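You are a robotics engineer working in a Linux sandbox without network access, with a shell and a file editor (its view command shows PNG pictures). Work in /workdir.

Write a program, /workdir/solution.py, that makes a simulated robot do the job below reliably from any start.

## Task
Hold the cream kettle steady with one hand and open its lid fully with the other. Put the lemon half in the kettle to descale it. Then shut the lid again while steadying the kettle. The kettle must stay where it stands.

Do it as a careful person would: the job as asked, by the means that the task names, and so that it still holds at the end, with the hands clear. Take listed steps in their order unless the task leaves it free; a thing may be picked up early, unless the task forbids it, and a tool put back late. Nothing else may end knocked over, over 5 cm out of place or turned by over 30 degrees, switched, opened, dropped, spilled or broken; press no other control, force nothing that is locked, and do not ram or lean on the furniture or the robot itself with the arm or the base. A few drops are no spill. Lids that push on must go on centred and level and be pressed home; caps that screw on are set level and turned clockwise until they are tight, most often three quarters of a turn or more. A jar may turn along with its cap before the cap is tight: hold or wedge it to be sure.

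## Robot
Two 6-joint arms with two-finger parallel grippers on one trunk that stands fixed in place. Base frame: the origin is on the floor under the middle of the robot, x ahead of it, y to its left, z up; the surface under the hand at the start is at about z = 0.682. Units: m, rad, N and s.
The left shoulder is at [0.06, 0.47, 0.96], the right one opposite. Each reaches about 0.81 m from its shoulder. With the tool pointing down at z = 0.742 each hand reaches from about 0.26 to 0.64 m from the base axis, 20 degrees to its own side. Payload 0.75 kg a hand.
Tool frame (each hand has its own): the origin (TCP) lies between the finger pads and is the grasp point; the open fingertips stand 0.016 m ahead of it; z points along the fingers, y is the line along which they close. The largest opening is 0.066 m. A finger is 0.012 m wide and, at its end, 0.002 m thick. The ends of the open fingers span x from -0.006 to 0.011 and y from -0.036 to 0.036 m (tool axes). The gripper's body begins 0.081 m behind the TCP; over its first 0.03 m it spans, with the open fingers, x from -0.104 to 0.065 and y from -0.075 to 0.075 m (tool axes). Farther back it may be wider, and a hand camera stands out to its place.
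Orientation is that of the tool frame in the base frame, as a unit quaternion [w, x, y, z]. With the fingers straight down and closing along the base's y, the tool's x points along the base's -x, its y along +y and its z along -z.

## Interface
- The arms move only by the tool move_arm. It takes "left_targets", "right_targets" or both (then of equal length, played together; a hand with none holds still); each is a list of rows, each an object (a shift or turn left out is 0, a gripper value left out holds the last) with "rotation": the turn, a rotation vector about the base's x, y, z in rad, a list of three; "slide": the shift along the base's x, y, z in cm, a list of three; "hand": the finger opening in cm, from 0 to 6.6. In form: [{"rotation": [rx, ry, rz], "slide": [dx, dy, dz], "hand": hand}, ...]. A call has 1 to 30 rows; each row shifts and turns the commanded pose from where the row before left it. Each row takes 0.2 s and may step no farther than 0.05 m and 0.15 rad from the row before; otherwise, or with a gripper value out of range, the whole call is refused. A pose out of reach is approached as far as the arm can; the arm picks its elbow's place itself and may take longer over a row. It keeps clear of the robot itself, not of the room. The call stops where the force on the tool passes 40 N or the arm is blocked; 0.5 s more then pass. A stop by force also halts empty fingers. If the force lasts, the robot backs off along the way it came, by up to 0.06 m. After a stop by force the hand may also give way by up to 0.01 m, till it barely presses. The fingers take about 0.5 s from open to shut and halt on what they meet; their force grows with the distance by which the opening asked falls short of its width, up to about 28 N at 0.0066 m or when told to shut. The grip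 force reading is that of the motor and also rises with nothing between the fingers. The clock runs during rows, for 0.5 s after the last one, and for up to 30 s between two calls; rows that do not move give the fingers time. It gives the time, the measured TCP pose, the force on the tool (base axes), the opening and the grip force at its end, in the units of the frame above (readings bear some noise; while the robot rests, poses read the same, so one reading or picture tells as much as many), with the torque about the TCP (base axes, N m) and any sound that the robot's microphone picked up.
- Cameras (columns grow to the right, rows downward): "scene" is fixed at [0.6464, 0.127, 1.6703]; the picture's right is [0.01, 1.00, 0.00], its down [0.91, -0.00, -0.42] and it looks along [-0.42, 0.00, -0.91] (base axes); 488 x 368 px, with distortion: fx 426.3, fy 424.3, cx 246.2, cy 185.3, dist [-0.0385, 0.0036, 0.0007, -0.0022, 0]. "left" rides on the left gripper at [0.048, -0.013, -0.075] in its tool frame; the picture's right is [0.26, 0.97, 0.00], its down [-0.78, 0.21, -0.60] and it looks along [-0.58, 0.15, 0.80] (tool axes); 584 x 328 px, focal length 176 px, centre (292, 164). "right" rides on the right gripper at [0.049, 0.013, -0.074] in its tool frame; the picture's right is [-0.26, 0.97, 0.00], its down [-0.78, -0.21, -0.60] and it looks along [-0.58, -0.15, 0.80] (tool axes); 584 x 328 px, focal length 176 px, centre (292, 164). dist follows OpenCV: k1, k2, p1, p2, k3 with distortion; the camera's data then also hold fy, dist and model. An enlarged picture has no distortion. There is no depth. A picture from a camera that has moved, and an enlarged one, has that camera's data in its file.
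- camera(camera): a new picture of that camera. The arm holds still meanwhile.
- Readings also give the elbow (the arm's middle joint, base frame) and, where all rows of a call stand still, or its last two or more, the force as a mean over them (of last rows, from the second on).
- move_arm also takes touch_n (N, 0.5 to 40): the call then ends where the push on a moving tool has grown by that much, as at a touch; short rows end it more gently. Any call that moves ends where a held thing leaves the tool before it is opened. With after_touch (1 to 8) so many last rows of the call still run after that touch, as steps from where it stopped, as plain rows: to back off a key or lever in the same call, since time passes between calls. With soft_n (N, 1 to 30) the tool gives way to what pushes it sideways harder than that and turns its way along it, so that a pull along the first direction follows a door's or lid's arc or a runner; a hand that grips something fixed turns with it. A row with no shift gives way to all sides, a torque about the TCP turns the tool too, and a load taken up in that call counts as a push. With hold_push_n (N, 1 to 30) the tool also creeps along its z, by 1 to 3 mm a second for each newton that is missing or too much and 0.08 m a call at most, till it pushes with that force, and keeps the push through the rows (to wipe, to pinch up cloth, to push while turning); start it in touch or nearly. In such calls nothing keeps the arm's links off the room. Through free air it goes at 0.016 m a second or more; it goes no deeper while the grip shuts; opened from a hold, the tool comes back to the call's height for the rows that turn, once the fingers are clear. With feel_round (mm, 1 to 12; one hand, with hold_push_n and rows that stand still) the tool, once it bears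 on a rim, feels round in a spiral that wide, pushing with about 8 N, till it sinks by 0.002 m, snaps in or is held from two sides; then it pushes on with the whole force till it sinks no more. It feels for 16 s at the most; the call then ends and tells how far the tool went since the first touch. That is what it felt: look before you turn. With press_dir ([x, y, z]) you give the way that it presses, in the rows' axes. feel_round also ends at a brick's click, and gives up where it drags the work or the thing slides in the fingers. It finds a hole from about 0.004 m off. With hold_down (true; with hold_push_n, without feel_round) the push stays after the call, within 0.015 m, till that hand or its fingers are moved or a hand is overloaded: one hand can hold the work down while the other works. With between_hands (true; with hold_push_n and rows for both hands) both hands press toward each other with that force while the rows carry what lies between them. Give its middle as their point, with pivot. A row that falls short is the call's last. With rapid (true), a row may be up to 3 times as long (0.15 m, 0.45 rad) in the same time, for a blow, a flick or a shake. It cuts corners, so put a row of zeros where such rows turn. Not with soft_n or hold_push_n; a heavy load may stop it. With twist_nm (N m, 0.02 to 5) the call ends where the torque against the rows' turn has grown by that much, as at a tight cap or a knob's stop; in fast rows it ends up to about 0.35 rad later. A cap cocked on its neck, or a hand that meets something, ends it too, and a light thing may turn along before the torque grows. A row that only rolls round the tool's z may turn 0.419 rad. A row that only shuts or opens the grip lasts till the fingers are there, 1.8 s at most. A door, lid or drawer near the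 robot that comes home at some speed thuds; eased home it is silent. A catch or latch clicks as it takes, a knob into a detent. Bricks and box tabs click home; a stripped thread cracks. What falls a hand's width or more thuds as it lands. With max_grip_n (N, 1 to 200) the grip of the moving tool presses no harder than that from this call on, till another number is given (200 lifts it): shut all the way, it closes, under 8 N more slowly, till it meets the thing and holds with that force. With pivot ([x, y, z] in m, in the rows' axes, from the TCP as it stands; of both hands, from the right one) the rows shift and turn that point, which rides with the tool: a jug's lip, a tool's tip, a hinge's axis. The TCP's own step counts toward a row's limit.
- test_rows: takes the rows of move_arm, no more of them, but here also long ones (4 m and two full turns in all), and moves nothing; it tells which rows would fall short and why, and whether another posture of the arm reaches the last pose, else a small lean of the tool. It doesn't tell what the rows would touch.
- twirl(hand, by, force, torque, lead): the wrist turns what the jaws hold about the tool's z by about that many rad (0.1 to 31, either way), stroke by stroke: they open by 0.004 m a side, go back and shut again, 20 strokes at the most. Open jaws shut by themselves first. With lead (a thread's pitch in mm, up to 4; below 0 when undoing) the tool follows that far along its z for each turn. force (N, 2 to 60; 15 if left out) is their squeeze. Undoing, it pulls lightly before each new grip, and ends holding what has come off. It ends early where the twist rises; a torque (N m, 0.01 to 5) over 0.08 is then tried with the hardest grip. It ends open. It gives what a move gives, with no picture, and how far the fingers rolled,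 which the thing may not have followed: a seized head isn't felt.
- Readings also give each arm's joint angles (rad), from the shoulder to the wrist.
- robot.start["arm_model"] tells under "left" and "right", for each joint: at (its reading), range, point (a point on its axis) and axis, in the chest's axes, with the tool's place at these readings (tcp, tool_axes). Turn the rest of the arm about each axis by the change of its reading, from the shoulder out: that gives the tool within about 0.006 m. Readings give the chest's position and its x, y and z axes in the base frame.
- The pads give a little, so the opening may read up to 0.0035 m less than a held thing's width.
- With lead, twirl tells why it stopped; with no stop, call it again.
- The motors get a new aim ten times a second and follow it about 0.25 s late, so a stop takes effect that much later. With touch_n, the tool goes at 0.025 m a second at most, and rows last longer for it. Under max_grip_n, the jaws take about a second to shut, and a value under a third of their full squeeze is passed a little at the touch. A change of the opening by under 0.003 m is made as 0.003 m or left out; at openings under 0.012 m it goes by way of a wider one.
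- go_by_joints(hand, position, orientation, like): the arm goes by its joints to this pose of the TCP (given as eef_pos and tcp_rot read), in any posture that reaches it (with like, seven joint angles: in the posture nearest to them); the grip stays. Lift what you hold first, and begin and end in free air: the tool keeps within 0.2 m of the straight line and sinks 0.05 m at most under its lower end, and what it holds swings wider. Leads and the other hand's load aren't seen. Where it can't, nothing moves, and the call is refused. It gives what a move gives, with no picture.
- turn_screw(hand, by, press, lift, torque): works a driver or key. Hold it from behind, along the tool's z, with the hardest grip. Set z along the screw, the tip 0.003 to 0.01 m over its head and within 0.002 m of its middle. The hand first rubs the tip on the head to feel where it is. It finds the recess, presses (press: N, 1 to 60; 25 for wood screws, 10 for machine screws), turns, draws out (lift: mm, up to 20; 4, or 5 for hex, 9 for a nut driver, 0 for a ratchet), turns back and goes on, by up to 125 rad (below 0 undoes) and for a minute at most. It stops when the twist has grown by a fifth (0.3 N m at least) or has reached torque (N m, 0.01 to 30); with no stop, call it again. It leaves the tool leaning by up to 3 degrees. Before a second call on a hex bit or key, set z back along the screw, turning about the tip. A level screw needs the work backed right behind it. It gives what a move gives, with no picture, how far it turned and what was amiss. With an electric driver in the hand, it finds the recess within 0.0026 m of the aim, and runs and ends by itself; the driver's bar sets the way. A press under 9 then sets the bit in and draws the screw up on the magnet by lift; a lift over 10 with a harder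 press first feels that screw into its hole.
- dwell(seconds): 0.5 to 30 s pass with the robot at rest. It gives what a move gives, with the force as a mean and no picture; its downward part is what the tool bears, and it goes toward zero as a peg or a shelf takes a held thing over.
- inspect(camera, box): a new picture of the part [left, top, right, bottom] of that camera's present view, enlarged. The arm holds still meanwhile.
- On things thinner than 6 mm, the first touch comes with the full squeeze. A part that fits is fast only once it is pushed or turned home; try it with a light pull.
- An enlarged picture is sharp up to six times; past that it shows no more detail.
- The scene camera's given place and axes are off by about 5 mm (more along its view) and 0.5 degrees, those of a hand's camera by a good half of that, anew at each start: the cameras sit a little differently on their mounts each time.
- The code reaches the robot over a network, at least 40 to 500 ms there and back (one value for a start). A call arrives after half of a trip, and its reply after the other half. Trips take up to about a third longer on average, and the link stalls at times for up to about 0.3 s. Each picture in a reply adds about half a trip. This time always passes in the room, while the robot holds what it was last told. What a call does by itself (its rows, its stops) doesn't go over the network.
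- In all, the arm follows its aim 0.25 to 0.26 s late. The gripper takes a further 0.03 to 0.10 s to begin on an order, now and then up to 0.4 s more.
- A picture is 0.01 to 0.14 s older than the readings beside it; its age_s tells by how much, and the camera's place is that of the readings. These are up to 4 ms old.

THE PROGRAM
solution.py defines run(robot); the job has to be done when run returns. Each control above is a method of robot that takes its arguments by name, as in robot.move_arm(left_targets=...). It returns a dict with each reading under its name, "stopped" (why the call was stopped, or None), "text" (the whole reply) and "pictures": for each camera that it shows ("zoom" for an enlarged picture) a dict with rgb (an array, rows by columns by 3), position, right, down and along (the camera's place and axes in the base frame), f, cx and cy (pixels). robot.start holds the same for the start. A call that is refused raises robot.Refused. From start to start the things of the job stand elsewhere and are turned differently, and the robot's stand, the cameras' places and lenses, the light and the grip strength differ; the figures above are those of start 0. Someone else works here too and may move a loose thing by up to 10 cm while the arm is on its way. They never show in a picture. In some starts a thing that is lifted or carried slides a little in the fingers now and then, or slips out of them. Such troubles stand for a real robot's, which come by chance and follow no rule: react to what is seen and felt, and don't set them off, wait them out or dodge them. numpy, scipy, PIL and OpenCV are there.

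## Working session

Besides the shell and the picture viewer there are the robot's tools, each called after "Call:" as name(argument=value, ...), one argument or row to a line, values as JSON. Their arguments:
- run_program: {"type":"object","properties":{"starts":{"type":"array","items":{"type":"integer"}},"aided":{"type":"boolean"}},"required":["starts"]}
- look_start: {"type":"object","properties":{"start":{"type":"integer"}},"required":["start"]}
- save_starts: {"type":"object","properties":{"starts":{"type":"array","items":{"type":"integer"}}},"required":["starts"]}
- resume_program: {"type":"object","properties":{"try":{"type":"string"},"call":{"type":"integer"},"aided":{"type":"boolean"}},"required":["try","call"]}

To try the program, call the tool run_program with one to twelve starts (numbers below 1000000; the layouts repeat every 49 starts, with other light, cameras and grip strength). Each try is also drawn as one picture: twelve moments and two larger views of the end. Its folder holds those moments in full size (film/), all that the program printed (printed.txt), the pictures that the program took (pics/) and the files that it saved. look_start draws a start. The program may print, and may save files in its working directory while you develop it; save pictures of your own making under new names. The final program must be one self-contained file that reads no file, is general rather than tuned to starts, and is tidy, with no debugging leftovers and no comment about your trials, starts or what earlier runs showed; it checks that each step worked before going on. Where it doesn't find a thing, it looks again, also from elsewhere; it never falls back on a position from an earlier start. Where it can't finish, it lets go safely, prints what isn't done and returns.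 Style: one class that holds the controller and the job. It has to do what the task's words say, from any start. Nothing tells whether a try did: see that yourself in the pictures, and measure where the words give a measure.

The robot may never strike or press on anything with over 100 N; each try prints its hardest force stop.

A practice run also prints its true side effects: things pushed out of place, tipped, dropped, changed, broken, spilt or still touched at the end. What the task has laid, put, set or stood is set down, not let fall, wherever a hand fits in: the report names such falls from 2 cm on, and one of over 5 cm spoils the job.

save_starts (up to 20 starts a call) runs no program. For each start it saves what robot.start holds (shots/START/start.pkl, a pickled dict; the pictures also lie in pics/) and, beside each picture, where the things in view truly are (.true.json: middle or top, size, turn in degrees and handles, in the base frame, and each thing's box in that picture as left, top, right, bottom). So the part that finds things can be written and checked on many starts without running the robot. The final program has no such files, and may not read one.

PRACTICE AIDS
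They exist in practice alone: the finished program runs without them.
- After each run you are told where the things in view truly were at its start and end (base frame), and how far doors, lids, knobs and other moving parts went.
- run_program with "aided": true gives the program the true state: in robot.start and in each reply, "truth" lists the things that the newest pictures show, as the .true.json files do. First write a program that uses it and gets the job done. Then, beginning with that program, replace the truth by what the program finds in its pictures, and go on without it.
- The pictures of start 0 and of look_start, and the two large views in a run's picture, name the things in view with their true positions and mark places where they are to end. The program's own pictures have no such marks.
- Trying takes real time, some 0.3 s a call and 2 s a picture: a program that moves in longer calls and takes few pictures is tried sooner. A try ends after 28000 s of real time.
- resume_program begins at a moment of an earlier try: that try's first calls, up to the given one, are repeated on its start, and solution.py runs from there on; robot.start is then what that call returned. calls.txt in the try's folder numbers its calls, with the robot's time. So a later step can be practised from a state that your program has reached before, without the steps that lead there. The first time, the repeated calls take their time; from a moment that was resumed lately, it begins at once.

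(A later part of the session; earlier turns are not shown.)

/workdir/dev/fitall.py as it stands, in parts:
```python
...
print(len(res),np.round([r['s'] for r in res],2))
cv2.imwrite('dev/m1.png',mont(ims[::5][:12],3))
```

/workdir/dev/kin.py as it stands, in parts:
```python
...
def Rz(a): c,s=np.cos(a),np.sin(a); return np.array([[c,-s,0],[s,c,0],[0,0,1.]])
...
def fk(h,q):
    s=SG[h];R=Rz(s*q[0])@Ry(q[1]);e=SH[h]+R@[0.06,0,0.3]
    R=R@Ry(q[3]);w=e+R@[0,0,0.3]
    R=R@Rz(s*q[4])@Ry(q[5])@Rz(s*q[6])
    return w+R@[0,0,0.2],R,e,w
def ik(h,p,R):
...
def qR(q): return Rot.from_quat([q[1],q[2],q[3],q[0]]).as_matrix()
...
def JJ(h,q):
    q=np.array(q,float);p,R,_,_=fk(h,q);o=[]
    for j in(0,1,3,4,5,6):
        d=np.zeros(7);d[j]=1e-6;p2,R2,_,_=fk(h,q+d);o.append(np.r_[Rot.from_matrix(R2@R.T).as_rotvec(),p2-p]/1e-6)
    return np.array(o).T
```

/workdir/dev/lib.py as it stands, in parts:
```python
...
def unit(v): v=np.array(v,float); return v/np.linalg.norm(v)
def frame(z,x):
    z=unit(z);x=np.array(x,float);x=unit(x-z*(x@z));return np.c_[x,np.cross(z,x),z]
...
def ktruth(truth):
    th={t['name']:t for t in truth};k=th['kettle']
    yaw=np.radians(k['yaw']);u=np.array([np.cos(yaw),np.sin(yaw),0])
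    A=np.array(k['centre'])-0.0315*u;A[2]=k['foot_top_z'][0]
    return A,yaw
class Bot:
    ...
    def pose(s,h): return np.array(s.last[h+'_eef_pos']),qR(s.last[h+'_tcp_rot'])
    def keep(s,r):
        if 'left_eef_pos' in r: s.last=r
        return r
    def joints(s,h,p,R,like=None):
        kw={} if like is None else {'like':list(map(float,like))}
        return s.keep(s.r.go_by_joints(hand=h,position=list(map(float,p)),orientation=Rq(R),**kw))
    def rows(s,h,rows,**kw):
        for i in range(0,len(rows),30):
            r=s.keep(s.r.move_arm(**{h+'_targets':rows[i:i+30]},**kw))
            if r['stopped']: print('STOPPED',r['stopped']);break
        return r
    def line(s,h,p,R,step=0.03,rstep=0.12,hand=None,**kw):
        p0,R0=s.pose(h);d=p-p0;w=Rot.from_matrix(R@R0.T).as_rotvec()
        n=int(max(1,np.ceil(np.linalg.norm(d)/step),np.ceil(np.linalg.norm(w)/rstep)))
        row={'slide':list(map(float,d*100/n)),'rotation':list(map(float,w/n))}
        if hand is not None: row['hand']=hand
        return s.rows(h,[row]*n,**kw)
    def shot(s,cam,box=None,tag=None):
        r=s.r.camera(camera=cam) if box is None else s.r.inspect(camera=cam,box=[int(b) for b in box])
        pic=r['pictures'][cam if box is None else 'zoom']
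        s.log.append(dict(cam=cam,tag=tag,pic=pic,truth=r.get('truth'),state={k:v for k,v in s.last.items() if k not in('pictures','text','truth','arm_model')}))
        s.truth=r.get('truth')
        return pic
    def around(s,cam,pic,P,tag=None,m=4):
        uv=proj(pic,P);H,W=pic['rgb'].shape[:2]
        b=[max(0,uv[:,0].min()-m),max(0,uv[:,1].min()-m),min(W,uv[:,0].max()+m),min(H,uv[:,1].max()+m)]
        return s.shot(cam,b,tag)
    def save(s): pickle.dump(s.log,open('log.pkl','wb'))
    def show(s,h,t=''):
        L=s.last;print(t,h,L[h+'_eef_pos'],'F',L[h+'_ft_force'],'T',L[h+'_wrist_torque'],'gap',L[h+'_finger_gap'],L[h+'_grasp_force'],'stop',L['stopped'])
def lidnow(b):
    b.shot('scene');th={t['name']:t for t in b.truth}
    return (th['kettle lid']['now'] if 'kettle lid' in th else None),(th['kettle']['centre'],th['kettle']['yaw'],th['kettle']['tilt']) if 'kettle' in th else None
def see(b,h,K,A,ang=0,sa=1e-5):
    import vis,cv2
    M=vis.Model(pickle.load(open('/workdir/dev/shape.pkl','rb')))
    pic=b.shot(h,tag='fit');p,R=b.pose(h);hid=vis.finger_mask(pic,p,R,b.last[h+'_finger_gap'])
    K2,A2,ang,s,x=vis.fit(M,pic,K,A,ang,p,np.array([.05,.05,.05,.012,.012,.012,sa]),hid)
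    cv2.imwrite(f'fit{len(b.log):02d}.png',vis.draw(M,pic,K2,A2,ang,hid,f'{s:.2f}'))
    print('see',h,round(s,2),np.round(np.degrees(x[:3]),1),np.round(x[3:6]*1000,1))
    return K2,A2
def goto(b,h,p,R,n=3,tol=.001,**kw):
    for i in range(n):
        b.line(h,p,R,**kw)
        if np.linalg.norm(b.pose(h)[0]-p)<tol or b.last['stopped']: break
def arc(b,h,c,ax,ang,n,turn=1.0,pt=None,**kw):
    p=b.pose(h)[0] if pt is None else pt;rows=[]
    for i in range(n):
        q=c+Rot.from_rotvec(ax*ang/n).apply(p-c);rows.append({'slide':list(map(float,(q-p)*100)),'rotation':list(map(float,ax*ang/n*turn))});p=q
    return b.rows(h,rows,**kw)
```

```bash
cd /workdir; cat > solution.py <<'EOF'
import sys; sys.path.insert(0,'/workdir/dev')
from lib import *
KN=np.array([-.0129,0,.2235]);PV=np.array([.0615,0,.199])
def snd(b): return [l for l in b.last['text'].split('\n') if not l.startswith(('left','right','chest','time','stopped','stops so'))]
def best(h,p,R): return min(ik(h,p,R),key=lambda q:abs(q[4])+abs(q[6])*.5)
def run(robot):
    b=Bot(robot);A,yaw=ktruth(robot.start['truth']);K=Rz(yaw)
    b.joints('right',[0.3,-0.35,1.1],frame([0.3,.3,-1],[-1,0,0]))
    h='left';z=K@unit([-1,-.35,-.9]);R=frame(z,[0,0,-1]);H=np.array([.116,0,.167])
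    b.joints(h,A+K@H-z*.1+[0,0,.1],R);goto(b,h,A+K@H-z*.08,R)
    K1,A1=see(b,h,K,A);goto(b,h,A1+K1@H-z*.04,R);K1,A1=see(b,h,K1,A1);goto(b,h,A1+K1@H+z*.004,R)
    b.rows(h,[{'hand':0}]*3);b.show(h,'held');print(lidnow(b))
    b.rows(h,[{'slide':list(map(float,K@[-.2,0,-.5]))}]*2);b.show(h,'pressed');print(lidnow(b))
    h='right';z=K@unit([1,-.4,-.9]);R=frame(z,[0,0,-1])
    b.joints(h,A+K@KN-z*.09,R)
    K1,A1=see(b,h,K,A);R=K1@K.T@R;z=R[:,2];goto(b,h,A1+K1@KN-z*.04,R);K1,A1=see(b,h,K1,A1);goto(b,h,A1+K1@KN-z*.002,R);b.show(h,'at knob')
    b.rows(h,[{'hand':0}]*3);b.show(h,'held');p0=b.pose(h)[0];l0=b.pose('left')[0]
    for a in range(12):
        b.rows(h,[{'slide':list(map(float,K@[-.05,0,.5]))}]);n=lidnow(b);print(a,np.round(K.T@(b.pose(h)[0]-p0)*1000,1),np.round(K.T@(b.pose('left')[0]-l0)*1000,1),np.round(K.T@b.last[h+'_ft_force']),np.round(K.T@b.last['left_ft_force']),b.last[h+'_finger_gap'],n,snd(b))
        if n[0]>4: break
    b.rows(h,[{'hand':6.6}]*3);b.rows(h,[{'slide':list(map(float,-z*3))}]*2);print(lidnow(b))
    z=K@unit([1,-.3,-.6]);R=frame(z,np.cross([0,0,1],z));s=-np.sign(R[2,1]);tip=np.array([0,s*.034,.014])
    S=np.array([-.066,0,.197])
    b.joints(h,A+K@S-R@tip-z*.06,R,like=best(h,A+K@S-R@tip,R));K1,A1=see(b,h,K,A,.05);R=K1@K.T@R
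    goto(b,h,A1+K1@(S+[-.01,0,.02])-R@tip,R);K1,A1=see(b,h,K1,A1,.05)
    def tp(t):
        p,R2=b.pose(h);print(t,np.round(K1.T@(p+R2@tip-A1)*1000).astype(int).tolist(),np.round(K.T@b.last[h+'_ft_force']),lidnow(b),snd(b))
    goto(b,h,A1+K1@(S+[0,0,.008])-R@tip,R);tp('above');b.shot(h)
    sl=lambda v,n=1:b.rows(h,[{'slide':list(map(float,K1@np.array(v)/n))}]*n)
    for i in range(3): sl([0,0,-.5]);tp('down')
    b.shot(h)
    for i in range(6): sl([.7,0,0]);tp('in')
    b.shot(h);b.shot('left')
    sl([.5,0,1.5],2);tp('up')
    p,R2=b.pose(h);T=p+R2@tip;c=A1+K1@PV;ax=K1[:,1]
    for a in (15,15,15,15,8,5,5,5):
        arc(b,h,c,ax,np.radians(a),3,turn=0,pt=T);T=c+Rot.from_rotvec(ax*np.radians(a)).apply(T-c);tp(a)
    b.shot(h);sl([-6,0,0],3);tp('back');b.shot(h);b.shot('left')
    b.around('scene',b.shot('scene'),A+np.array([[x,y,z] for x in(-.13,.13) for y in(-.13,.13) for z in(.1,.3)]))
    b.save()
EOF
```

```text
(no output)
```

Call:
run_program(
  starts=[30],
  aided=true,
)

```text
start 30: the program ran to its end; ended at 63 s after 108 calls; force stops 1, the hardest at 40 N; side effects: kettle is still touched; picture: runs/011_start30/film.png
truly, at the start (base frame, m): kettle middle [0.35, 0.117, 0.78], turned 97.0 degrees; kettle lid middle [0.353, 0.089, 0.881], turned to -0.0 degrees (shut 0.0, open 82.0); lemon half middle [0.341, -0.104, 0.695], turned -149.0 degrees; lid middle [0.52, 0.315, 0.777], turned -81.0 degrees; kettle switch middle [0.443, 0.153, 0.704], turned to -0.0 degrees (shut 0.0, open 14.0); apricot jam jar middle [0.52, 0.315, 0.731], turned -81.0 degrees
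truly, at the end (base frame, m): kettle middle [0.346, 0.112, 0.781], turned 92.0 degrees; kettle lid middle [0.347, 0.086, 0.882], turned to -0.0 degrees (shut 0.0, open 82.0); lemon half middle [0.341, -0.104, 0.695], turned -149.0 degrees; kettle switch middle [0.442, 0.139, 0.704], turned to 0.0 degrees (shut 0.0, open 14.0); lid middle [0.52, 0.315, 0.777], turned -81.0 degrees; apricot jam jar middle [0.52, 0.315, 0.731], turned -81.0 degrees; lid middle [0.63, 0.36, 0.777], turned -76.0 degrees; strawberry jam jar middle [0.63, 0.36, 0.731], turned -76.0 degrees; slice of bread middle [0.449, 0.51, 0.694]; toaster browning dial middle [0.573, 0.54, 0.751], turned to 90.0 degrees (shut 0.0, open 180.0); bread tray middle [0.45, 0.58, 0.704], turned -90.0 degrees
truly, parts that move: kettle lid turns from 0 (shut) to 82 (open) degrees: -0 at the start, -0 to 0.2 on the way, -0 at the end; kettle switch turns from 0 (shut) to 14 (open) degrees: -0 at the start, -0 to -0 on the way, 0 at the end; toaster browning dial turns from 0 (shut) to 180 (open) degrees: 90 at the start, 90 to 90 on the way, 90 at the end
7. 8.] 0.0209 (0.0, ([0.35, 0.11, 0.78], 96.0, 0)) []
7 [-5.   4.3 -0.2] [-4.9  3.7 -0.5] [ 10.  -7. -15.] [-1.  6.  8.] 0.0209 (0.1, ([0.349, 0.109, 0.78], 96.0, 0)) []
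8 [-5.9  5.4 -0.1] [-5.6  4.5 -0.7] [ 12.  -7. -19.] [-2.  8.  6.] 0.0209 (0.1, ([0.348, 0.109, 0.78], 95.0, 0)) []
9 [-6.5  6.  -0.2] [-6.2  5.2 -0.7] [ 12.  -7. -21.] [-2.  8.  8.] 0.0208 (0.1, ([0.348, 0.108, 0.78], 95.0, 0)) []
10 [-7.3  6.9 -0.2] [-6.8  5.7 -0.5] [ 13.  -6. -24.] [-3.  8.  7.] 0.0208 (0.1, ([0.347, 0.107, 0.78], 95.0, 0)) []
11 [-7.8  7.6 -0.2] [-7.3  6.1 -0.8] [ 13.  -6. -25.] [-4.  8.  7.] 0.0208 (0.2, ([0.346, 0.107, 0.78], 95.0, 0)) []
(-0.0, ([0.346, 0.107, 0.78], 95.0, 0))
see right 0.48 [1.1 1.4 3.4] [-5.4 -3.6  1.6]
see right 0.45 [0.2 0.3 0. ] [-0.1 -3.1 -0.6]
above [-64, 1, 205] [-8. 10.  2.] (-0.0, ([0.346, 0.107, 0.78], 95.0, 0)) []
down [-64, 0, 202] [-6.  6.  4.] (-0.0, ([0.346, 0.107, 0.78], 95.0, 0)) []
down [-64, -2, 199] [-5.  4.  5.] (-0.0, ([0.346, 0.107, 0.78], 95.0, 0)) []
down [-63, -3, 198] [-2.  1.  9.] (-0.0, ([0.346, 0.107, 0.78], 95.0, 0)) []
in [-61, -4, 198] [-20.  14.   8.] (-0.0, ([0.346, 0.107, 0.78], 95.0, 0)) []
in [-57, -7, 201] [-23.  14.  15.] (-0.0, ([0.348, 0.109, 0.781], 95.0, 2)) []
in [-52, -11, 205] [-28.  15.  16.] (-0.0, ([0.349, 0.112, 0.782], 95.0, 3)) []
STOPPED stopped in row 1 (right hand): the force on the tool passed its limit at 40 N (the readings are from after the stop); the commanded pose is now the measured one
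in [-49, -15, 207] [-4.  3.  2.] (-0.0, ([0.351, 0.114, 0.783], 95.0, 4)) []
in [-49, -15, 207] [-19.  13.   2.] (-0.0, ([0.351, 0.115, 0.783], 95.0, 4)) []
in [-38, -13, 212] [-12.  11.   3.] (-0.0, ([0.347, 0.113, 0.781], 93.0, 1)) []
up [-32, -14, 219] [-8.  5.  0.] (-0.0, ([0.347, 0.113, 0.781], 93.0, 1)) []
15 [-25, -14, 228] [-3.  2. -8.] (-0.0, ([0.347, 0.113, 0.781], 92.0, 1)) []
15 [-11, -14, 247] [-2.  0. -8.] (-0.0, ([0.347, 0.112, 0.781], 92.0, 1)) []
15 [10, -15, 277] [-10.   8.  -2.] (-0.0, ([0.346, 0.112, 0.781], 92.0, 1)) []
15 [33, -17, 296] [-15.  13.  -0.] (-0.0, ([0.346, 0.112, 0.781], 92.0, 1)) []
8 [45, -16, 299] [-16.  14.  -2.] (-0.0, ([0.346, 0.112, 0.781], 92.0, 1)) []
5 [54, -17, 300] [-17.  15.  -2.] (-0.0, ([0.346, 0.112, 0.781], 92.0, 1)) []
5 [62, -17, 301] [-18.  16.  -3.] (-0.0, ([0.346, 0.112, 0.781], 92.0, 1)) []
5 [71, -17, 300] [-19.  15.  -2.] (-0.0, ([0.346, 0.112, 0.781], 92.0, 1)) []
back [17, -18, 281] [ 17. -15.  -3.] (-0.0, ([0.346, 0.112, 0.781], 92.0, 1)) []
```

```bash
cd /workdir; head -24 runs/011_start30/printed.txt; for d in runs/007* runs/008* runs/009*; do echo $d; cut -c1-220 $d/printed.txt | head -22; done
```

```text
see left 0.52 [-0.3 -0.1  2.5] [ 3.  11.5  3.5]
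see left 0.56 [-0.4 -0.4  0.1] [-0.2  1.3 -1.5]
held left [0.3476, 0.2113, 0.848] F [-5.6, 3.1, 0.9] T [-0.17, -0.29, -0.09] gap 0.0232 28.5 stop None
(-0.0, ([0.351, 0.117, 0.78], 97.0, 0))
pressed left [0.3513, 0.2091, 0.846] F [-10.5, 12.3, 17.8] T [0.55, -0.21, -0.24] gap 0.0231 28.5 stop None
(-0.0, ([0.353, 0.115, 0.78], 96.0, 0))
see right 0.47 [-0.8  1.9 -1.3] [-5.5  2.5 -3.1]
see right 0.47 [0.2 0.4 1.1] [ 3.3 -1.3  1.1]
at knob right [0.3521, 0.0742, 0.9046] F [1.9, 2.9, 4.3] T [0.0, 0.16, 0.09] gap 0.066 0.2 stop None
held right [0.356, 0.0724, 0.906] F [-0.7, -6.4, 5.2] T [0.06, 0.38, 0.06] gap 0.021 27.9 stop None
0 [-0.2  0.  -0.1] [-0.2  0.   0.1] [-0.  2.  0.] [ 9.  8. 15.] 0.021 (-0.0, ([0.353, 0.114, 0.78], 96.0, 0)) []
1 [-0.5  0.4  0. ] [-0.5  0.3  0. ] [ 2.  0. -3.] [ 9.  7. 14.] 0.021 (-0.0, ([0.353, 0.114, 0.78], 96.0, 0)) []
2 [-0.9  0.5 -0.1] [-1.2  0.3 -0.1] [ 5. -3. -5.] [ 7.  6. 13.] 0.021 (-0.0, ([0.353, 0.114, 0.78], 96.0, 0)) []
3 [-2.   1.3 -0.4] [-1.8  1.1  0.1] [ 8. -5. -7.] [ 5.  7. 10.] 0.021 (-0.0, ([0.352, 0.113, 0.78], 96.0, 0)) []
4 [-2.5  2.  -0.3] [-2.7  1.5 -0.4] [  8.  -5. -10.] [ 3.  5. 10.] 0.0209 (-0.0, ([0.352, 0.112, 0.78], 96.0, 0)) []
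5 [-3.4  2.7 -0.3] [-3.3  2.2 -0.6] [  6.  -3. -11.] [2. 5. 9.] 0.0209 (0.0, ([0.351, 0.111, 0.78], 96.0, 0)) []
6 [-4.4  3.4 -0.2] [-4.2  2.9 -0.7] [ 10.  -6. -13.] [1. 7. 8.] 0.0209 (0.0, ([0.35, 0.11, 0.78], 96.0, 0)) []
7 [-5.   4.3 -0.2] [-4.9  3.7 -0.5] [ 10.  -7. -15.] [-1.  6.  8.] 0.0209 (0.1, ([0.349, 0.109, 0.78], 96.0, 0)) []
8 [-5.9  5.4 -0.1] [-5.6  4.5 -0.7] [ 12.  -7. -19.] [-2.  8.  6.] 0.0209 (0.1, ([0.348, 0.109, 0.78], 95.0, 0)) []
9 [-6.5  6.  -0.2] [-6.2  5.2 -0.7] [ 12.  -7. -21.] [-2.  8.  8.] 0.0208 (0.1, ([0.348, 0.108, 0.78], 95.0, 0)) []
10 [-7.3  6.9 -0.2] [-6.8  5.7 -0.5] [ 13.  -6. -24.] [-3.  8.  7.] 0.0208 (0.1, ([0.347, 0.107, 0.78], 95.0, 0)) []
11 [-7.8  7.6 -0.2] [-7.3  6.1 -0.8] [ 13.  -6. -25.] [-4.  8.  7.] 0.0208 (0.2, ([0.346, 0.107, 0.78], 95.0, 0)) []
(-0.0, ([0.346, 0.107, 0.78], 95.0, 0))
see right 0.48 [1.1 1.4 3.4] [-5.4 -3.6  1.6]
runs/007_start29
see right 0.51 [-2.4  4.   2.2] [-6.   1.5 -0.3]
see right 0.45 [ 0.5 -0.1 -0.2] [1.5 0.2 2.2]
at handle right [0.4621, -0.0509, 0.815] F [-4.2, -3.1, 1.9] T [0.1, 0.07, 0.02] gap 0.066 0.0 stop None
held right [0.463, -0.051, 0.8151] F [3.0, -0.2, 2.5] T [-0.46, 0.19, 0.05] gap 0.0211 30.3 stop None
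(-0.0, ([0.474, 0.036, 0.78], -94.0, 0))
see left 0.48 [-3.7  2.   3.7] [ 4.3 -0.4 14.2]
see left 0.44 [-1.2  0.3 -0.1] [ 1.   5.7 -4.6]
at knob left [0.4877, 0.0862, 0.9226] F [6.3, -2.4, 3.4] T [0.1, 0.2, -0.3] gap 0.066 0.1 stop None
held left [0.4893, 0.0868, 0.9233] F [5.8, -2.1, 3.2] T [0.09, 0.32, -0.47] gap 0.0206 30.0 stop None
0 left [0.4863, 0.0851, 0.9227] F [-16.2, 5.7, -6.6] T [-0.47, -0.38, 0.43] gap 0.0206 29.8 stop None
    (0.1, ([0.474, 0.037, 0.78], -93.0, 0)) [1.1, 0.3, 2.5] []
1 left [0.4842, 0.0823, 0.9266] F [-15.7, 7.2, -6.2] T [-0.04, 0.02, 0.06] gap 0.0206 30.3 stop None
    (4.4, ([0.474, 0.037, 0.78], -94.0, 0)) [2.0, 0.8, 0.5] []
2 left [0.4825, 0.0765, 0.9351] F [-22.2, 10.3, -6.7] T [-0.11, -0.3, 0.28] gap 0.0206 30.1 stop None
    (12.3, ([0.474, 0.037, 0.78], -94.0, 0)) [1.2, 0.5, 1.5] []
3 left [0.4803, 0.0719, 0.9396] F [-25.8, 13.5, -7.8] T [-0.18, -0.16, 0.14] gap 0.0206 30.0 stop None
    (17.5, ([0.474, 0.037, 0.78], -94.0, 0)) [1.9, 0.2, 0.8] []
4 left [0.4784, 0.0672, 0.9434] F [-28.9, 14.7, -8.6] T [-0.27, -0.36, 0.14] gap 0.0206 30.1 stop None
    (22.5, ([0.474, 0.037, 0.78], -94.0, 0)) [1.0, 1.1, -0.1] []
5 left [0.4767, 0.0623, 0.9468] F [-30.6, 18.1, -11.5] T [-0.31, -0.15, -0.08] gap 0.0206 30.2 stop None
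    (27.5, ([0.474, 0.037, 0.78], -94.0, 0)) [1.4, 1.1, 1.8] []
STOPPED stopped in row 2 (left hand): the force on the tool passed its limit at 40 N (the readings are from after the stop); the commanded pose is now the measured one
runs/008_start18
see right 0.46 [ 0.7 -0.2  6. ] [-21.3  -2.7   1.7]
see right 0.56 [ 0.1 -1.  -3.1] [10.  16.4  4.8]
at handle right [0.3806, 0.1065, 0.8218] F [0.1, -0.2, -0.1] T [0.25, -0.3, 0.04] gap 0.066 0.1 stop None
held right [0.3828, 0.105, 0.8211] F [-0.3, 1.2, 2.3] T [-0.26, 0.2, -0.2] gap 0.0194 22.9 stop None
(-0.0, ([0.477, 0.126, 0.78], -156.0, 0))
see left 0.44 [-2.3  3.5  4.3] [15.   6.4  9. ]
see left 0.54 [-1.  -0.8  0. ] [-1.6 -1.4 -1. ]
at knob left [0.5322, 0.1536, 0.9172] F [-13.2, 6.5, 2.1] T [-0.06, -0.01, -0.04] gap 0.066 0.0 stop None
held left [0.53, 0.1505, 0.9164] F [-12.7, 6.6, 3.4] T [-0.06, 0.08, 0.02] gap 0.0198 22.8 stop None
0 left [0.5309, 0.1497, 0.9164] F [1.6, 2.0, 3.8] T [-0.14, 0.36, -0.41] gap 0.0198 22.8 stop None
    (-0.0, ([0.478, 0.125, 0.78], -156.0, 0)) []
1 left [0.5313, 0.1491, 0.9157] F [6.1, 0.0, 1.8] T [-0.17, 0.4, -0.34] gap 0.0198 22.3 stop None
    (-0.0, ([0.479, 0.124, 0.78], -156.0, 0)) []
2 left [0.5309, 0.1492, 0.9153] F [7.2, -0.7, 0.4] T [-0.22, 0.38, -0.28] gap 0.0198 23.1 stop None
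    (-0.0, ([0.478, 0.124, 0.78], -156.0, 0)) []
3 left [0.5308, 0.1492, 0.9146] F [9.6, -1.9, -3.8] T [-0.34, 0.3, -0.19] gap 0.0196 23.2 stop None
    (-0.0, ([0.478, 0.124, 0.78], -156.0, 0)) []
4 left [0.5278, 0.1504, 0.9138] F [21.7, -8.6, -12.2] T [-0.27, 0.12, -0.38] gap 0.0189 22.1 stop None
    (0.1, ([0.478, 0.125, 0.78], -156.0, 0)) []
5 left [0.5184, 0.1464, 0.9272] F [15.3, -6.7, -14.9] T [-0.2, -0.4, -0.32] gap 0.0185 23.0 stop None
    (13.6, ([0.479, 0.124, 0.78], -156.0, 0)) []
6 left [0.5176, 0.146, 0.9287] F [7.6, -2.1, -16.1] T [-0.39, -0.36, 0.07] gap 0.0186 23.1 stop None
runs/009_start24
0 [[0.63, 0.38, 0.0, 1.84, 1.22, 0.6, 1.42], [0.63, 0.38, 0.0, 1.84, -1.92, -0.6, -1.72]]
20 [[0.7, 0.25, 0.0, 2.04, 1.82, 0.4, 0.64], [0.7, 0.25, 0.0, 2.04, -1.33, -0.4, -2.5]]
40 [[0.79, 0.19, 0.0, 2.22, 2.7, 0.51, -0.41], [0.79, 0.19, 0.0, 2.22, -0.44, -0.51, 2.73]]
60 [[0.88, 0.22, 0.0, 2.36, -0.08, -0.87, 2.19]]
85 [[0.97, 0.4, 0.0, 2.44, 0.02, -1.44, 1.82]]
see left 0.61 [-1.7  1.9  2. ] [6.2 4.4 5.8]
see left 0.57 [-0.1  0.3  0.5] [ 0.4  0.1 -1.6]
at knob left [0.4222, 0.0905, 0.9127] F [-10.6, 8.2, 1.5] T [-0.06, -0.01, 0.06] gap 0.066 0.0 stop None
held left [0.4185, 0.0875, 0.9125] F [-11.1, 6.7, 2.8] T [0.04, -0.19, 0.35] gap 0.0229 23.3 stop None
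10 [16.6, -11.4, -7.0] 0.0225 (0.1, ([0.373, 0.09, 0.78], 173.0, 0)) []
10 [18.5, -11.4, -12.9] 0.0217 (5.0, ([0.371, 0.091, 0.781], 172.0, 1)) []
20 [16.5, -10.7, -7.3] 0.0221 (25.5, ([0.369, 0.09, 0.781], 171.0, 1)) []
20 [4.7, -1.1, 2.2] 0.0226 (54.4, ([0.369, 0.088, 0.78], 168.0, 0)) []
15 [4.6, -0.1, 1.9] 0.0226 (54.5, ([0.369, 0.088, 0.78], 168.0, 0)) []
5 [2.0, 1.7, 3.6] 0.0226 (56.2, ([0.369, 0.087, 0.78], 168.0, 0)) []
5 [4.8, -0.8, 3.1] 0.0226 (58.4, ([0.369, 0.087, 0.78], 168.0, 0)) []
5 [2.3, 0.5, 4.7] 0.0226 (62.6, ([0.369, 0.087, 0.78], 168.0, 0)) []
released (2.8, ([0.369, 0.087, 0.78], 168.0, 0)) []
released at 2.8 -> 2.8 [] []
runs/009_start26
see left 0.66 [1.7 0.4 0.3] [0.  5.  0.5]
see left 0.59 [-0.2  0.2 -0.3] [ 0.1 -1.   0.6]
-0.04 [([-39, 4, 211], 5), ([-36, 4, 204], 6), ([-36, 4, 202], 21), ([-35, 7, 203], 23), ([-33, 10, 203], 31)] (-0.0, ([0.409, 0.115, 0.78], -90.0, 0))
-0.05 [([-50, 1, 214], 1), ([-46, 1, 213], 4), ([-44, 2, 207], 6), ([-42, 2, 199], 5), ([-40, 3, 198], 16)] (-0.0, ([0.409, 0.116, 0.78], -90.0, 0))
-0.055 [([-54, 1, 208], 6), ([-52, 0, 201], 6), ([-51, 1, 195], 14), ([-51, 2, 195], 24), ([-49, 6, 195], 31)] (-0.0, ([0.411, 0.114, 0.78], -92.0, 0))
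-0.061 [([-61, 2, 213], 2), ([-57, 3, 212], 5), ([-55, 2, 205], 6), ([-53, 2, 198], 6), ([-52, 3, 196], 20)] (-0.0, ([0.412, 0.118, 0.78], -88.0, 0))
-0.067 [([-65, 0, 207], 6), ([-64, 1, 199], 7), ([-63, 1, 198], 22), ([-61, 4, 198], 29), ([-59, 7, 198], 37)] (-0.0, ([0.415, 0.116, 0.78], -89.0, 0))
-0.074 [([-72, 2, 213], 3), ([-70, 2, 212], 6), ([-68, 3, 206], 6), ([-65, 3, 198], 8), ([-65, 4, 198], 23)] (-0.0, ([0.42, 0.122, 0.78], -84.0, 0))
```

```bash
cd /workdir; sed -n 1,12p runs/011_start30/calls.txt | cut -c1-300; cat dev/tau.py dev/errm.py; python3 - <<'EOF'
import pickle
st=pickle.load(open('shots/3/start.pkl','rb'))
print(st.keys()); print(st['text'][:1500])
EOF
```

```text
1 1.7 s go_by_joints
2 4.0 s go_by_joints
3 5.4 s move_arm
4 6.1 s move_arm
5 6.9 s move_arm
6 7.0 s camera
7 8.2 s move_arm
8 9.0 s move_arm
9 9.8 s move_arm
10 9.8 s camera
11 11.1 s move_arm
12 11.9 s move_arm
import sys; sys.path.insert(0,'/workdir/dev')
from lib import *
np.set_printoptions(precision=2,suppress=True,linewidth=200)
log=pickle.load(open(sys.argv[1]+'/log.pkl','rb'));h=sys.argv[2];last=None
for i,e in enumerate(log):
    s=e['state'];q=np.array(s[h+'_joint angles'])
    if last is not None and np.abs(q-last).max()<.004: continue
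    last=q;J=JJ(h,q);w=fk(h,q)[3]
    print(i,q[[0,1,3,4,5,6]],'d %.3f'%np.linalg.norm(w-SH[h]),'F %.0f'%np.linalg.norm(s[h+'_ft_force']),'tau',J.T@np.r_[s[h+'_wrist_torque'],s[h+'_ft_force']])
import sys; sys.path.insert(0,'/workdir/dev')
from lib import *
from vis import *
np.set_printoptions(precision=1,suppress=True,linewidth=200)
M=Model(pickle.load(open('dev/shape.pkl','rb')));res=pickle.load(open('dev/fits.pkl','rb'))
def JJ(h,q):
    p,R,_,_=fk(h,q);o=[]
    for j in(0,1,3,4,5,6):
        d=np.zeros(7);d[j]=1e-6;p2,R2,_,_=fk(h,q+d);o.append(np.r_[Rot.from_matrix(R2@R.T).as_rotvec(),p2-p]/1e-6)
    return np.array(o).T
def grav(h,q):
    def U(q):
        p,R,e,w=fk(h,q);return 9.81*(.8*(e[2]+SH[h][2])/2+.7*(e[2]+w[2])/2+.8*(w[2]*.5+p[2]*.5))
    return np.array([-(U(q+np.eye(7)[j]*1e-6)-U(q))/1e-6 for j in(0,1,3,4,5,6)])
for run in('006_start24','006_start29','006_start11'):
  for h in('left','right'):
    rs=[r for r in res if r['run']==run and r['e']['cam']==h and r['s']>.48];D=[]
    for r in rs:
        pic=r['e']['pic'];a=(r['R0'],r['t0'],0,r['c0']);x=r['x'];X,n,kind,onlid=outline(M,pic,*pose_of(x,*a),r['hid'])
        uv,J=jac(pic,x,X,onlid,n,*a);d,w=match(gradients(pic),uv,n,kind,1.5);J=J[:,:6];H=J.T@(J*w[:,None])/3**2
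        xm=x[:6]+np.linalg.solve(H+np.eye(6),J.T@(w*d)/9)
        q=np.array(r['e']['state'][h+'_joint angles']);Rt=qR(r['e']['state'][h+'_tcp_rot']);Jq=JJ(h,q)
        B=-np.c_[Jq,np.r_[np.zeros((3,3)),Rt],Jq*grav(h,q),np.r_[np.zeros((3,3)),np.eye(3)]]
        C=np.linalg.inv(H+np.eye(6))+np.diag([.008**2]*3+[.0015**2]*3);D.append((B,xm,np.linalg.inv(C),q,H))
    pr=np.r_[[.04]*6,[.003]*3,[1e-6,.005,.01,.02,.03,1e-6],[.001]*3]
    Hs=np.diag(1/pr**2)+sum(B.T@W@B for B,x,W,*_ in D);th=np.linalg.solve(Hs,sum(B.T@W@x for B,x,W,*_ in D))
    print(run,h,'joint deg',np.degrees(th[:6]),'cam mm',th[6:9]*1000,'compl mrad/Nm',th[9:15]*1000)
    e=np.array([x-B@th for B,x,W,*_ in D]);print('  chi2',np.array([(x-B@th)@W@(x-B@th) for B,x,W,*_ in D]),'\n  raw rms',np.degrees(np.sqrt(np.mean([x[:3]**2 for _,x,*_ in D],0))),1000*np.sqrt(np.mean([x[3:]**2 for _,x,*_ in D],0)),'model rms',np.degrees(np.sqrt(np.mean([(B@th)[:3]**2 for B,x,*_ in D],0))),1000*np.sqrt(np.mean([(B@th)[3:]**2 for B,x,*_ in D],0)))
dict_keys(['stopped', 'text', 'time', 'left_eef_pos', 'left_tcp_rot', 'left_ft_force', 'left_wrist_torque', 'left_finger_gap', 'left_grasp_force', 'left_joint angles', 'left_elbow', 'right_eef_pos', 'right_tcp_rot', 'right_ft_force', 'right_wrist_torque', 'right_finger_gap', 'right_grasp_force', 'right_joint angles', 'right_elbow', 'chest position', 'chest axes', 'pictures', 'arm_model'])
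time: 0.0
left_eef_pos: [0.3189, 0.1552, 1.064]
left_tcp_rot: [-0.003, 0.0, 1.0, 0.004]
left_ft_force: [0.3, -0.8, 0.7]
left_wrist_torque: [-0.01, -0.01, 0.02]
left_finger_gap: 0.066
left_grasp_force: 0.0
left_joint angles: [0.883, 0.173, 0.0, 1.335, 0.0, 1.646, 0.881]
left_elbow: [0.1301, 0.385, 1.245]
right_eef_pos: [0.2741, -0.0937, 1.0639]
right_tcp_rot: [-0.002, 0.0, 1.0, -0.003]
right_ft_force: [-0.5, 0.8, 0.2]
right_wrist_torque: [-0.06, 0.03, 0.01]
right_finger_gap: 0.066
right_grasp_force: 0.1
right_joint angles: [1.054, 0.265, 0.0, 1.206, 0.0, 1.679, 1.052]
right_elbow: [0.127, -0.3518, 1.2341]
chest position: [-0.0002, -0.0, 0.96]
chest axes: [[1.0, 0.0, 0.0], [0.0, 1.0, 0.0], [0.0, 0.0, 1.0]]
```

```bash
cd /workdir; cat > solution.py <<'EOF'
import sys; sys.path.insert(0,'/workdir/dev')
from lib import *
def run(robot):
    b=Bot(robot);rng=np.random.default_rng(0);D=[]
    b.joints('left',[0.3,0.45,1.1],frame([0.3,0,-1],[-1,0,0]))
    h='right'
    for p,z in (([.42,-.2,1.0],[.5,.3,-1]),([.38,.05,1.0],[.5,1,-.7]),([.5,.0,1.02],[1,.3,-.4])):
        p=np.array(p);R=frame(z,[0,0,-1]);b.joints(h,p,R)
        def rec(tag):
            L=b.last;D.append(dict(tag=tag,p=p.copy(),R=R.copy(),q=L[h+'_joint angles'],pm=L[h+'_eef_pos'],Rm=L[h+'_tcp_rot'],F=L[h+'_ft_force'],T=L[h+'_wrist_torque'],stop=L['stopped']))
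        rec('joints')
        for i in range(10):
            d=rng.normal(size=3)*rng.choice([.003,.012]);w=rng.normal(size=3)*rng.choice([0.,.04])
            for sg in(1,-1):
                b.rows(h,[{'slide':list(map(float,sg*d*50)),'rotation':list(map(float,sg*w/2))}]*2);p=p+sg*d;R=Rot.from_rotvec(sg*w).as_matrix()@R;rec('move')
            if i%3==0: b.keep(robot.dwell(seconds=1.5));rec('dwell')
    pickle.dump(D,open('id.pkl','wb'))
EOF
```

```text
(no output)
```

Call:
run_program(
  starts=[30,29],
  aided=true,
)

```text
start 30: the program ran to its end; ended at 89 s after 76 calls; force stops 0; side effects: none; picture: runs/012_start30/film.png
truly, at the start (base frame, m): kettle middle [0.35, 0.117, 0.78], turned 97.0 degrees; kettle lid middle [0.353, 0.089, 0.881], turned to -0.0 degrees (shut 0.0, open 82.0); lemon half middle [0.341, -0.104, 0.695], turned -149.0 degrees; lid middle [0.52, 0.315, 0.777], turned -81.0 degrees; kettle switch middle [0.443, 0.153, 0.704], turned to -0.0 degrees (shut 0.0, open 14.0); apricot jam jar middle [0.52, 0.315, 0.731], turned -81.0 degrees
truly, at the end (base frame, m): kettle middle [0.35, 0.117, 0.78], turned 97.0 degrees; kettle lid middle [0.353, 0.089, 0.881], turned to -0.0 degrees (shut 0.0, open 82.0); lemon half middle [0.341, -0.104, 0.695], turned -149.0 degrees; kettle switch middle [0.443, 0.153, 0.704], turned to -0.0 degrees (shut 0.0, open 14.0); mixing bowl middle [0.72, -0.11, 0.728], turned -90.0 degrees; lid middle [0.52, 0.315, 0.777], turned -81.0 degrees; apricot jam jar middle [0.52, 0.315, 0.731], turned -81.0 degrees; slice of bread middle [0.449, 0.51, 0.694]; lid middle [0.63, 0.36, 0.777], turned -76.0 degrees; bread tray middle [0.45, 0.58, 0.704], turned -90.0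 degrees
truly, parts that move: kettle lid turns from 0 (shut) to 82 (open) degrees: -0 at the start, -0 to -0 on the way, -0 at the end; kettle switch turns from 0 (shut) to 14 (open) degrees: -0 at the start, -0 to -0 on the way, -0 at the end

start 29: the program ran to its end; ended at 96 s after 76 calls; force stops 0; side effects: none; picture: runs/012_start29/film.png
truly, at the start (base frame, m): kettle middle [0.476, 0.038, 0.78], turned -93.0 degrees; kettle lid middle [0.477, 0.066, 0.881], turned to -0.0 degrees (shut 0.0, open 82.0); lemon half middle [0.326, -0.073, 0.695], turned 156.0 degrees; lid middle [0.52, 0.265, 0.777], turned -81.0 degrees; kettle switch middle [0.378, 0.018, 0.704], turned to -0.0 degrees (shut 0.0, open 14.0); apricot jam jar middle [0.52, 0.265, 0.731], turned -81.0 degrees; lid middle [0.63, 0.31, 0.777], turned -75.0 degrees
truly, at the end (base frame, m): kettle middle [0.476, 0.038, 0.78], turned -93.0 degrees; kettle lid middle [0.477, 0.066, 0.881], turned to -0.0 degrees (shut 0.0, open 82.0); lemon half middle [0.326, -0.073, 0.695], turned 156.0 degrees; kettle switch middle [0.378, 0.018, 0.704], turned to -0.0 degrees (shut 0.0, open 14.0); lid middle [0.52, 0.265, 0.777], turned -81.0 degrees; mixing bowl middle [0.72, -0.16, 0.728], turned -90.0 degrees; apricot jam jar middle [0.52, 0.265, 0.731], turned -81.0 degrees; lid middle [0.63, 0.31, 0.777], turned -75.0 degrees; slice of bread middle [0.449, 0.46, 0.694]; strawberry jam jar middle [0.63, 0.31, 0.731], turned -75.0 degrees; bread tray middle [0.45, 0.53, 0.704], turned -90.0 degrees
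truly, parts that move: kettle lid turns from 0 (shut) to 82 (open) degrees: -0 at the start, -0 to -0 on the way, -0 at the end; kettle switch turns from 0 (shut) to 14 (open) degrees: -0 at the start, -0 to -0 on the way, -0 at the end
```

```bash
cd /workdir; cat > dev/sysid.py <<'EOF'
import sys; sys.path.insert(0,'/workdir/dev')
from lib import *
import cv2
np.set_printoptions(precision=2,suppress=True,linewidth=200)
rows=[]
for run in sys.argv[1:]:
    D=pickle.load(open(run+'/id.pkl','rb'));X=[];Y=[];G=[]
    for d in D:
        q=np.array(d['q']);J=JJ('right',q);pm=np.array(d['pm']);Rm=qR(d['Rm'])
        e=np.linalg.solve(J,np.r_[Rot.from_matrix(d['R']@Rm.T).as_rotvec(),d['p']-pm]);tau=-J.T@np.r_[d['T'],d['F']];X.append(e);Y.append(tau)
        if run==sys.argv[1] and len(X)<28: print(d['tag'],np.round((d['p']-pm)*1000,1),np.round(e*1000),tau)
    X=np.array(X);Y=np.array(Y);ims=[]
    for j in range(6):
        k=np.polyfit(X[:,j],Y[:,j],1);print(j,k,np.std(Y[:,j]-np.polyval(k,X[:,j])),np.percentile(Y[:,j],[3,97]),np.percentile(X[:,j]*1000,[3,97]))
        im=np.full((240,240,3),255,np.uint8);sx=np.abs(X[:,j]).max();sy=np.abs(Y[:,j]).max();cv2.line(im,(120,0),(120,240),(200,)*3);cv2.line(im,(0,120),(240,120),(200,)*3)
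        for i,(x,y) in enumerate(zip(X[:,j],Y[:,j])): cv2.circle(im,(int(120+110*x/sx),int(120-110*y/sy)),2,[(255,0,0),(0,150,0),(0,0,255)][i*3//len(X)],-1)
        cv2.putText(im,f'{sx*1000:.0f}mrad {sy:.2f}Nm',(2,12),0,.45,(0,0,0));ims.append(im)
    rows.append(np.hstack(ims))
cv2.imwrite('dev/m1.png',np.vstack(rows))
EOF
python3 dev/sysid.py runs/012_start30 runs/012_start29
```

```text
joints [ 0.4 -1.7 16. ] [ -3. -38.   5.  -4.  -9.  -8.] [-0.6  -0.44  4.8  -0.15  2.94 -0.08]
move [ 0.6 -1.2 16.8] [ -2. -36.  -0.  -3.  -3.  -6.] [-0.49 -0.91  4.23 -0.07  2.96 -0.03]
move [ 0.3 -0.6 14.9] [ -0. -34.   4.  -5.  -9.  -3.] [-1.03 -0.74  2.6  -0.3   1.76 -0.07]
dwell [ 0.3 -0.4 14.8] [  0. -34.   3.  -5. -10.  -2.] [-0.47 -0.75  2.31 -0.13  1.58 -0.03]
move [-1.   0.8 15.2] [  4. -37.   8.  -9. -16.  11.] [-0.16  0.2   5.35  0.2   2.83 -0.04]
move [ 2.6  1.2 12.2] [ -3. -15. -16.   4.   6.  -1.] [-0.47 -2.56 -4.71 -0.24 -1.89  0.03]
move [ 2.7  0.6 11.5] [ -2. -15. -13.  -1.   4.   1.] [-0.44 -2.25 -3.89 -0.12 -1.47  0.03]
move [ 2.1  3.3 11.2] [  4. -14. -11.  -4.  -6.   6.] [ 0.56 -2.18 -4.55 -0.04 -2.38 -0.04]
move [-0.2  1.1  8.6] [  5. -17.  -0.  -9.  -5.  10.] [ 0.32  1.59  4.31  0.21  1.9  -0.06]
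move [1.8 1.1 9.7] [ -2. -13. -11.   3.   2.  -5.] [-0.13 -1.24 -2.72 -0.05 -1.06  0.03]
dwell [2.  0.7 9.4] [  0. -13.  -9.  -6.   0.   6.] [-0.51 -1.2  -2.82 -0.19 -1.2   0.02]
move [-1.   0.9  3.5] [ 5. -9.  3. -6. -5.  8.] [ 0.52  2.09  3.17  0.22  1.05 -0.02]
move [ 3.7  0.9 12.4] [ -4. -14. -18.   2.   6.  -4.] [-0.02 -2.39 -4.67 -0.11 -1.92  0.02]
move [ 0.1 -1.3 16.3] [ -3. -36.   1.   4.  -3.  -7.] [-0.75 -0.23  4.63 -0.13  2.56  0.03]
move [2.4 3.1 6.4] [  2.  -1. -16.  -0.   2.   5.] [ 0.97 -1.66 -5.87  0.05 -2.93 -0.02]
move [3.9 1.6 6.4] [ -7.  -1. -15.  16.   0. -16.] [-0.74 -1.37 -5.55 -0.   -2.87  0.  ]
move [-0.8  0.3 12.4] [  4. -29.   4.  -8.  -7.   8.] [ 0.01  0.68  4.73  0.09  2.49 -0.01]
dwell [-0.8  0.8 13.3] [  3. -28.  -2.  -3.  -0.   7.] [ 0.39  0.76  4.25  0.18  2.2  -0.03]
move [ 1.4 -1.   0.1] [ -4.  -2.   6.   2. -13.  -6.] [-0.    3.34  3.53 -0.07  0.96 -0.14]
move [ 0.9  3.3 21.7] [  4. -37. -15.   3.   5.   1.] [ 0.13 -3.84 -3.36 -0.04 -0.69  0.03]
move [3.8 4.1 6.7] [  1.  -0. -16.   1.  -5.  -3.] [ 1.1  -1.1  -4.94  0.08 -2.96 -0.03]
move [ 1.9 -0.1 20.3] [ -5. -37. -11.   9.   5. -13.] [-0.44 -3.38 -1.72 -0.17  0.2   0.01]
move [-1.7  0.7 15.5] [  4. -36.   3.  -1.  -4.   1.] [ 0.64 -0.32  4.84  0.33  2.8  -0.02]
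move [ 2.6 -0.4 19. ] [ -6. -34. -11.   7.   2. -12.] [-0.54 -3.21 -2.19 -0.21 -0.11  0.01]
dwell [ 2.   0.1 18. ] [ -5. -32. -10.   8.   2. -13.] [-0.12 -2.95 -1.58 -0.05  0.13  0.03]
joints [ 1.6  4.8 10.8] [  2.  -2. -19.   9.  -5.  -7.] [-1.38  0.9  -3.44  0.12 -2.    0.07]
move [-1.3  0.2  6.8] [  2. -12.   4.  62.  -5. -58.] [1.47 0.72 1.73 0.02 0.58 0.04]
0 [174.44   0.06] 1.2719203072234644 [-2.52  2.84] [-6.15  4.49]
1 [66.56  0.98] 1.3622683560837008 [-3.33  2.58] [-51.25  -1.52]
2 [334.98   1.57] 1.361338131626177 [-5.04  4.79] [-18.66  10.89]
3 [-2.98 -0.04] 0.3936788970634444 [-0.83  0.66] [-19.78  29.36]
4 [-135.6    -0.09] 1.6909377183174543 [-2.92  2.84] [-9.92  8.64]
5 [-1.31 -0.  ] 0.051123497834559835 [-0.09  0.09] [-27.81  18.18]
0 [175.8    0.12] 1.3105847055581674 [-2.68  3.04] [-6.06  4.6 ]
1 [56.37  0.74] 1.3397986841947709 [-2.82  2.44] [-47.12  -2.22]
2 [324.18   1.46] 1.734018390032428 [-5.31  4.98] [-21.72  10.4 ]
3 [-4.08 -0.05] 0.40616517870156194 [-0.88  0.63] [-20.62  30.15]
4 [-101.48   -0.09] 1.7679804315892842 [-2.69  2.91] [-11.8   10.06]
5 [-1.82 -0.  ] 0.08313035441071497 [-0.14  0.11] [-28.7   15.65]
```

View /workdir/dev/m1.png

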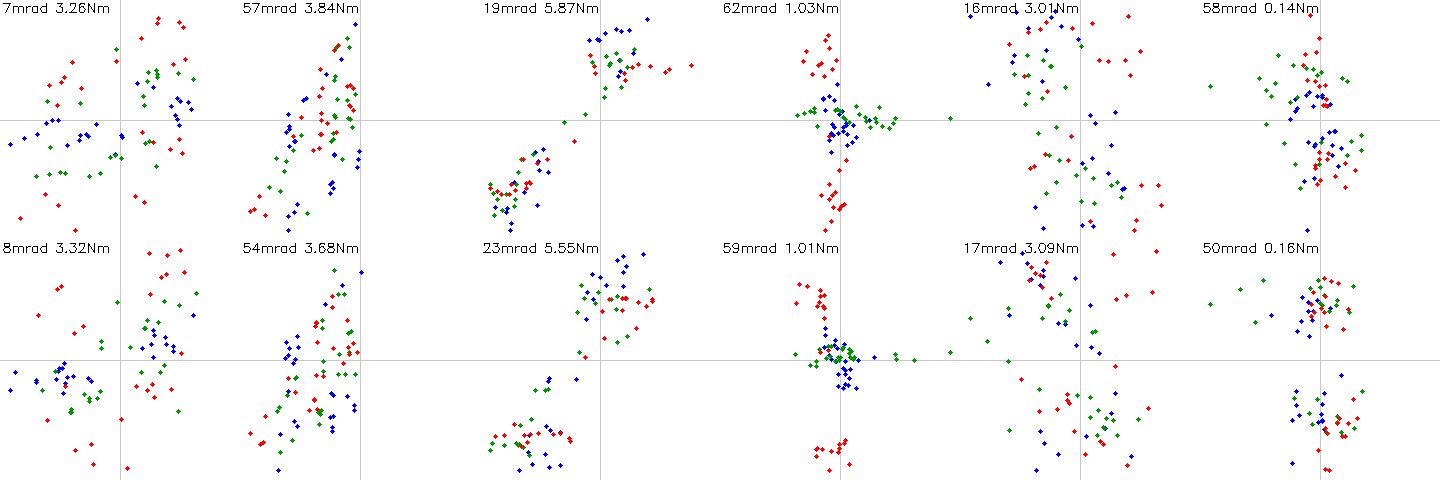

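```bash
cd /workdir; cat > dev/sysid.py <<'EOF'
import sys; sys.path.insert(0,'/workdir/dev')
from lib import *
np.set_printoptions(precision=2,suppress=True,linewidth=200)
for run in sys.argv[1:]:
    D=pickle.load(open(run+'/id.pkl','rb'))
    for back in (0,.1,.2):
        X=[];Y=[];G=[]
        for d in D:
            q=np.array(d['q']);J=JJ('right',q);pm=np.array(d['pm']);Rm=qR(d['Rm']);p,R,el,w=fk('right',q)
            e=np.linalg.solve(J,np.r_[Rot.from_matrix(d['R']@Rm.T).as_rotvec(),d['p']-pm]);F=np.array(d['F'])
            tau=-J.T@np.r_[d['T']+np.cross(-back*Rm[:,2],F),F];X.append(e);Y.append(tau)
        X=np.array(X);Y=np.array(Y);grp=np.eye(3)[np.arange(len(X))*3//len(X)];o=[]
        for j in range(6):
            A=np.c_[X[:,j],grp];k=np.linalg.lstsq(A,Y[:,j],rcond=None)[0];o.append('k%.0f r%.2f/%.2f'%(k[0],np.std(Y[:,j]-A@k),np.std(Y[:,j])))
        print(back,o)
    F=np.array([d['F'] for d in D]);T=np.array([d['T'] for d in D]);print(np.c_[F,T][:12])
EOF
python3 dev/sysid.py runs/012_start30 runs/012_start29
```

```text
0 ['k173 r1.26/1.40', 'k66 r1.32/1.67', 'k337 r1.32/3.47', 'k-6 r0.38/0.40', 'k-155 r1.63/1.87', 'k-1 r0.05/0.05']
0.1 ['k138 r0.73/0.88', 'k104 r0.70/1.74', 'k255 r0.95/2.61', 'k-2 r0.17/0.18', 'k-57 r0.80/0.87', 'k-1 r0.05/0.05']
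0.2 ['k103 r0.42/0.55', 'k143 r0.36/2.19', 'k173 r0.62/1.76', 'k2 r0.07/0.07', 'k41 r0.18/0.29', 'k-1 r0.05/0.05']
[[13.3  11.9   0.6  -0.12  0.27 -0.07]
 [12.9  11.1  -1.2   0.06 -0.02 -0.01]
 [ 7.3   8.6  -0.7  -0.09  0.13 -0.09]
 [ 7.4   6.9  -0.8  -0.05  0.14 -0.02]
 [14.   10.9   2.1  -0.19  0.33 -0.06]
 [-7.6  -4.5  -6.9   0.14 -0.25  0.03]
 [-6.1  -3.4  -6.2   0.14 -0.29  0.01]
 [-6.5  -6.3  -4.7  -0.16  0.31 -0.04]
 [ 8.6   5.6   5.   -0.16  0.3  -0.07]
 [-4.8  -3.3  -3.9   0.14 -0.31  0.02]
 [-5.7  -2.9  -3.6   0.1  -0.21  0.01]
 [ 4.6   2.1   5.7  -0.18  0.29 -0.02]]
0 ['k178 r1.30/1.45', 'k56 r1.33/1.53', 'k334 r1.64/3.57', 'k-8 r0.39/0.41', 'k-109 r1.74/1.87', 'k-2 r0.08/0.09']
0.1 ['k141 r0.75/0.90', 'k98 r0.71/1.50', 'k254 r1.20/2.69', 'k-2 r0.18/0.19', 'k-34 r0.83/0.87', 'k-2 r0.08/0.09']
0.2 ['k104 r0.36/0.52', 'k140 r0.46/1.94', 'k173 r0.79/1.82', 'k3 r0.10/0.11', 'k41 r0.20/0.32', 'k-2 r0.08/0.09']
[[13.2  11.8   2.1  -0.14  0.34 -0.06]
 [ 6.9   7.3  -1.6   0.01  0.12 -0.06]
 [10.1   8.7   1.3  -0.16  0.36 -0.05]
 [11.1   9.2   1.6  -0.18  0.31 -0.05]
 [13.2   9.3   1.6  -0.16  0.3  -0.11]
 [-7.3  -5.4  -6.6   0.12 -0.27  0.06]
 [-7.2  -2.9  -5.5   0.12 -0.3   0.01]
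 [-5.5  -6.   -2.2  -0.15  0.35 -0.06]
 [ 5.    1.9   5.3  -0.19  0.31 -0.04]
 [-9.4  -5.8  -5.6   0.13 -0.28  0.02]
 [-7.8  -4.5  -3.9   0.11 -0.3   0.03]
 [ 4.9   2.8   6.7  -0.16  0.33 -0.08]]
```

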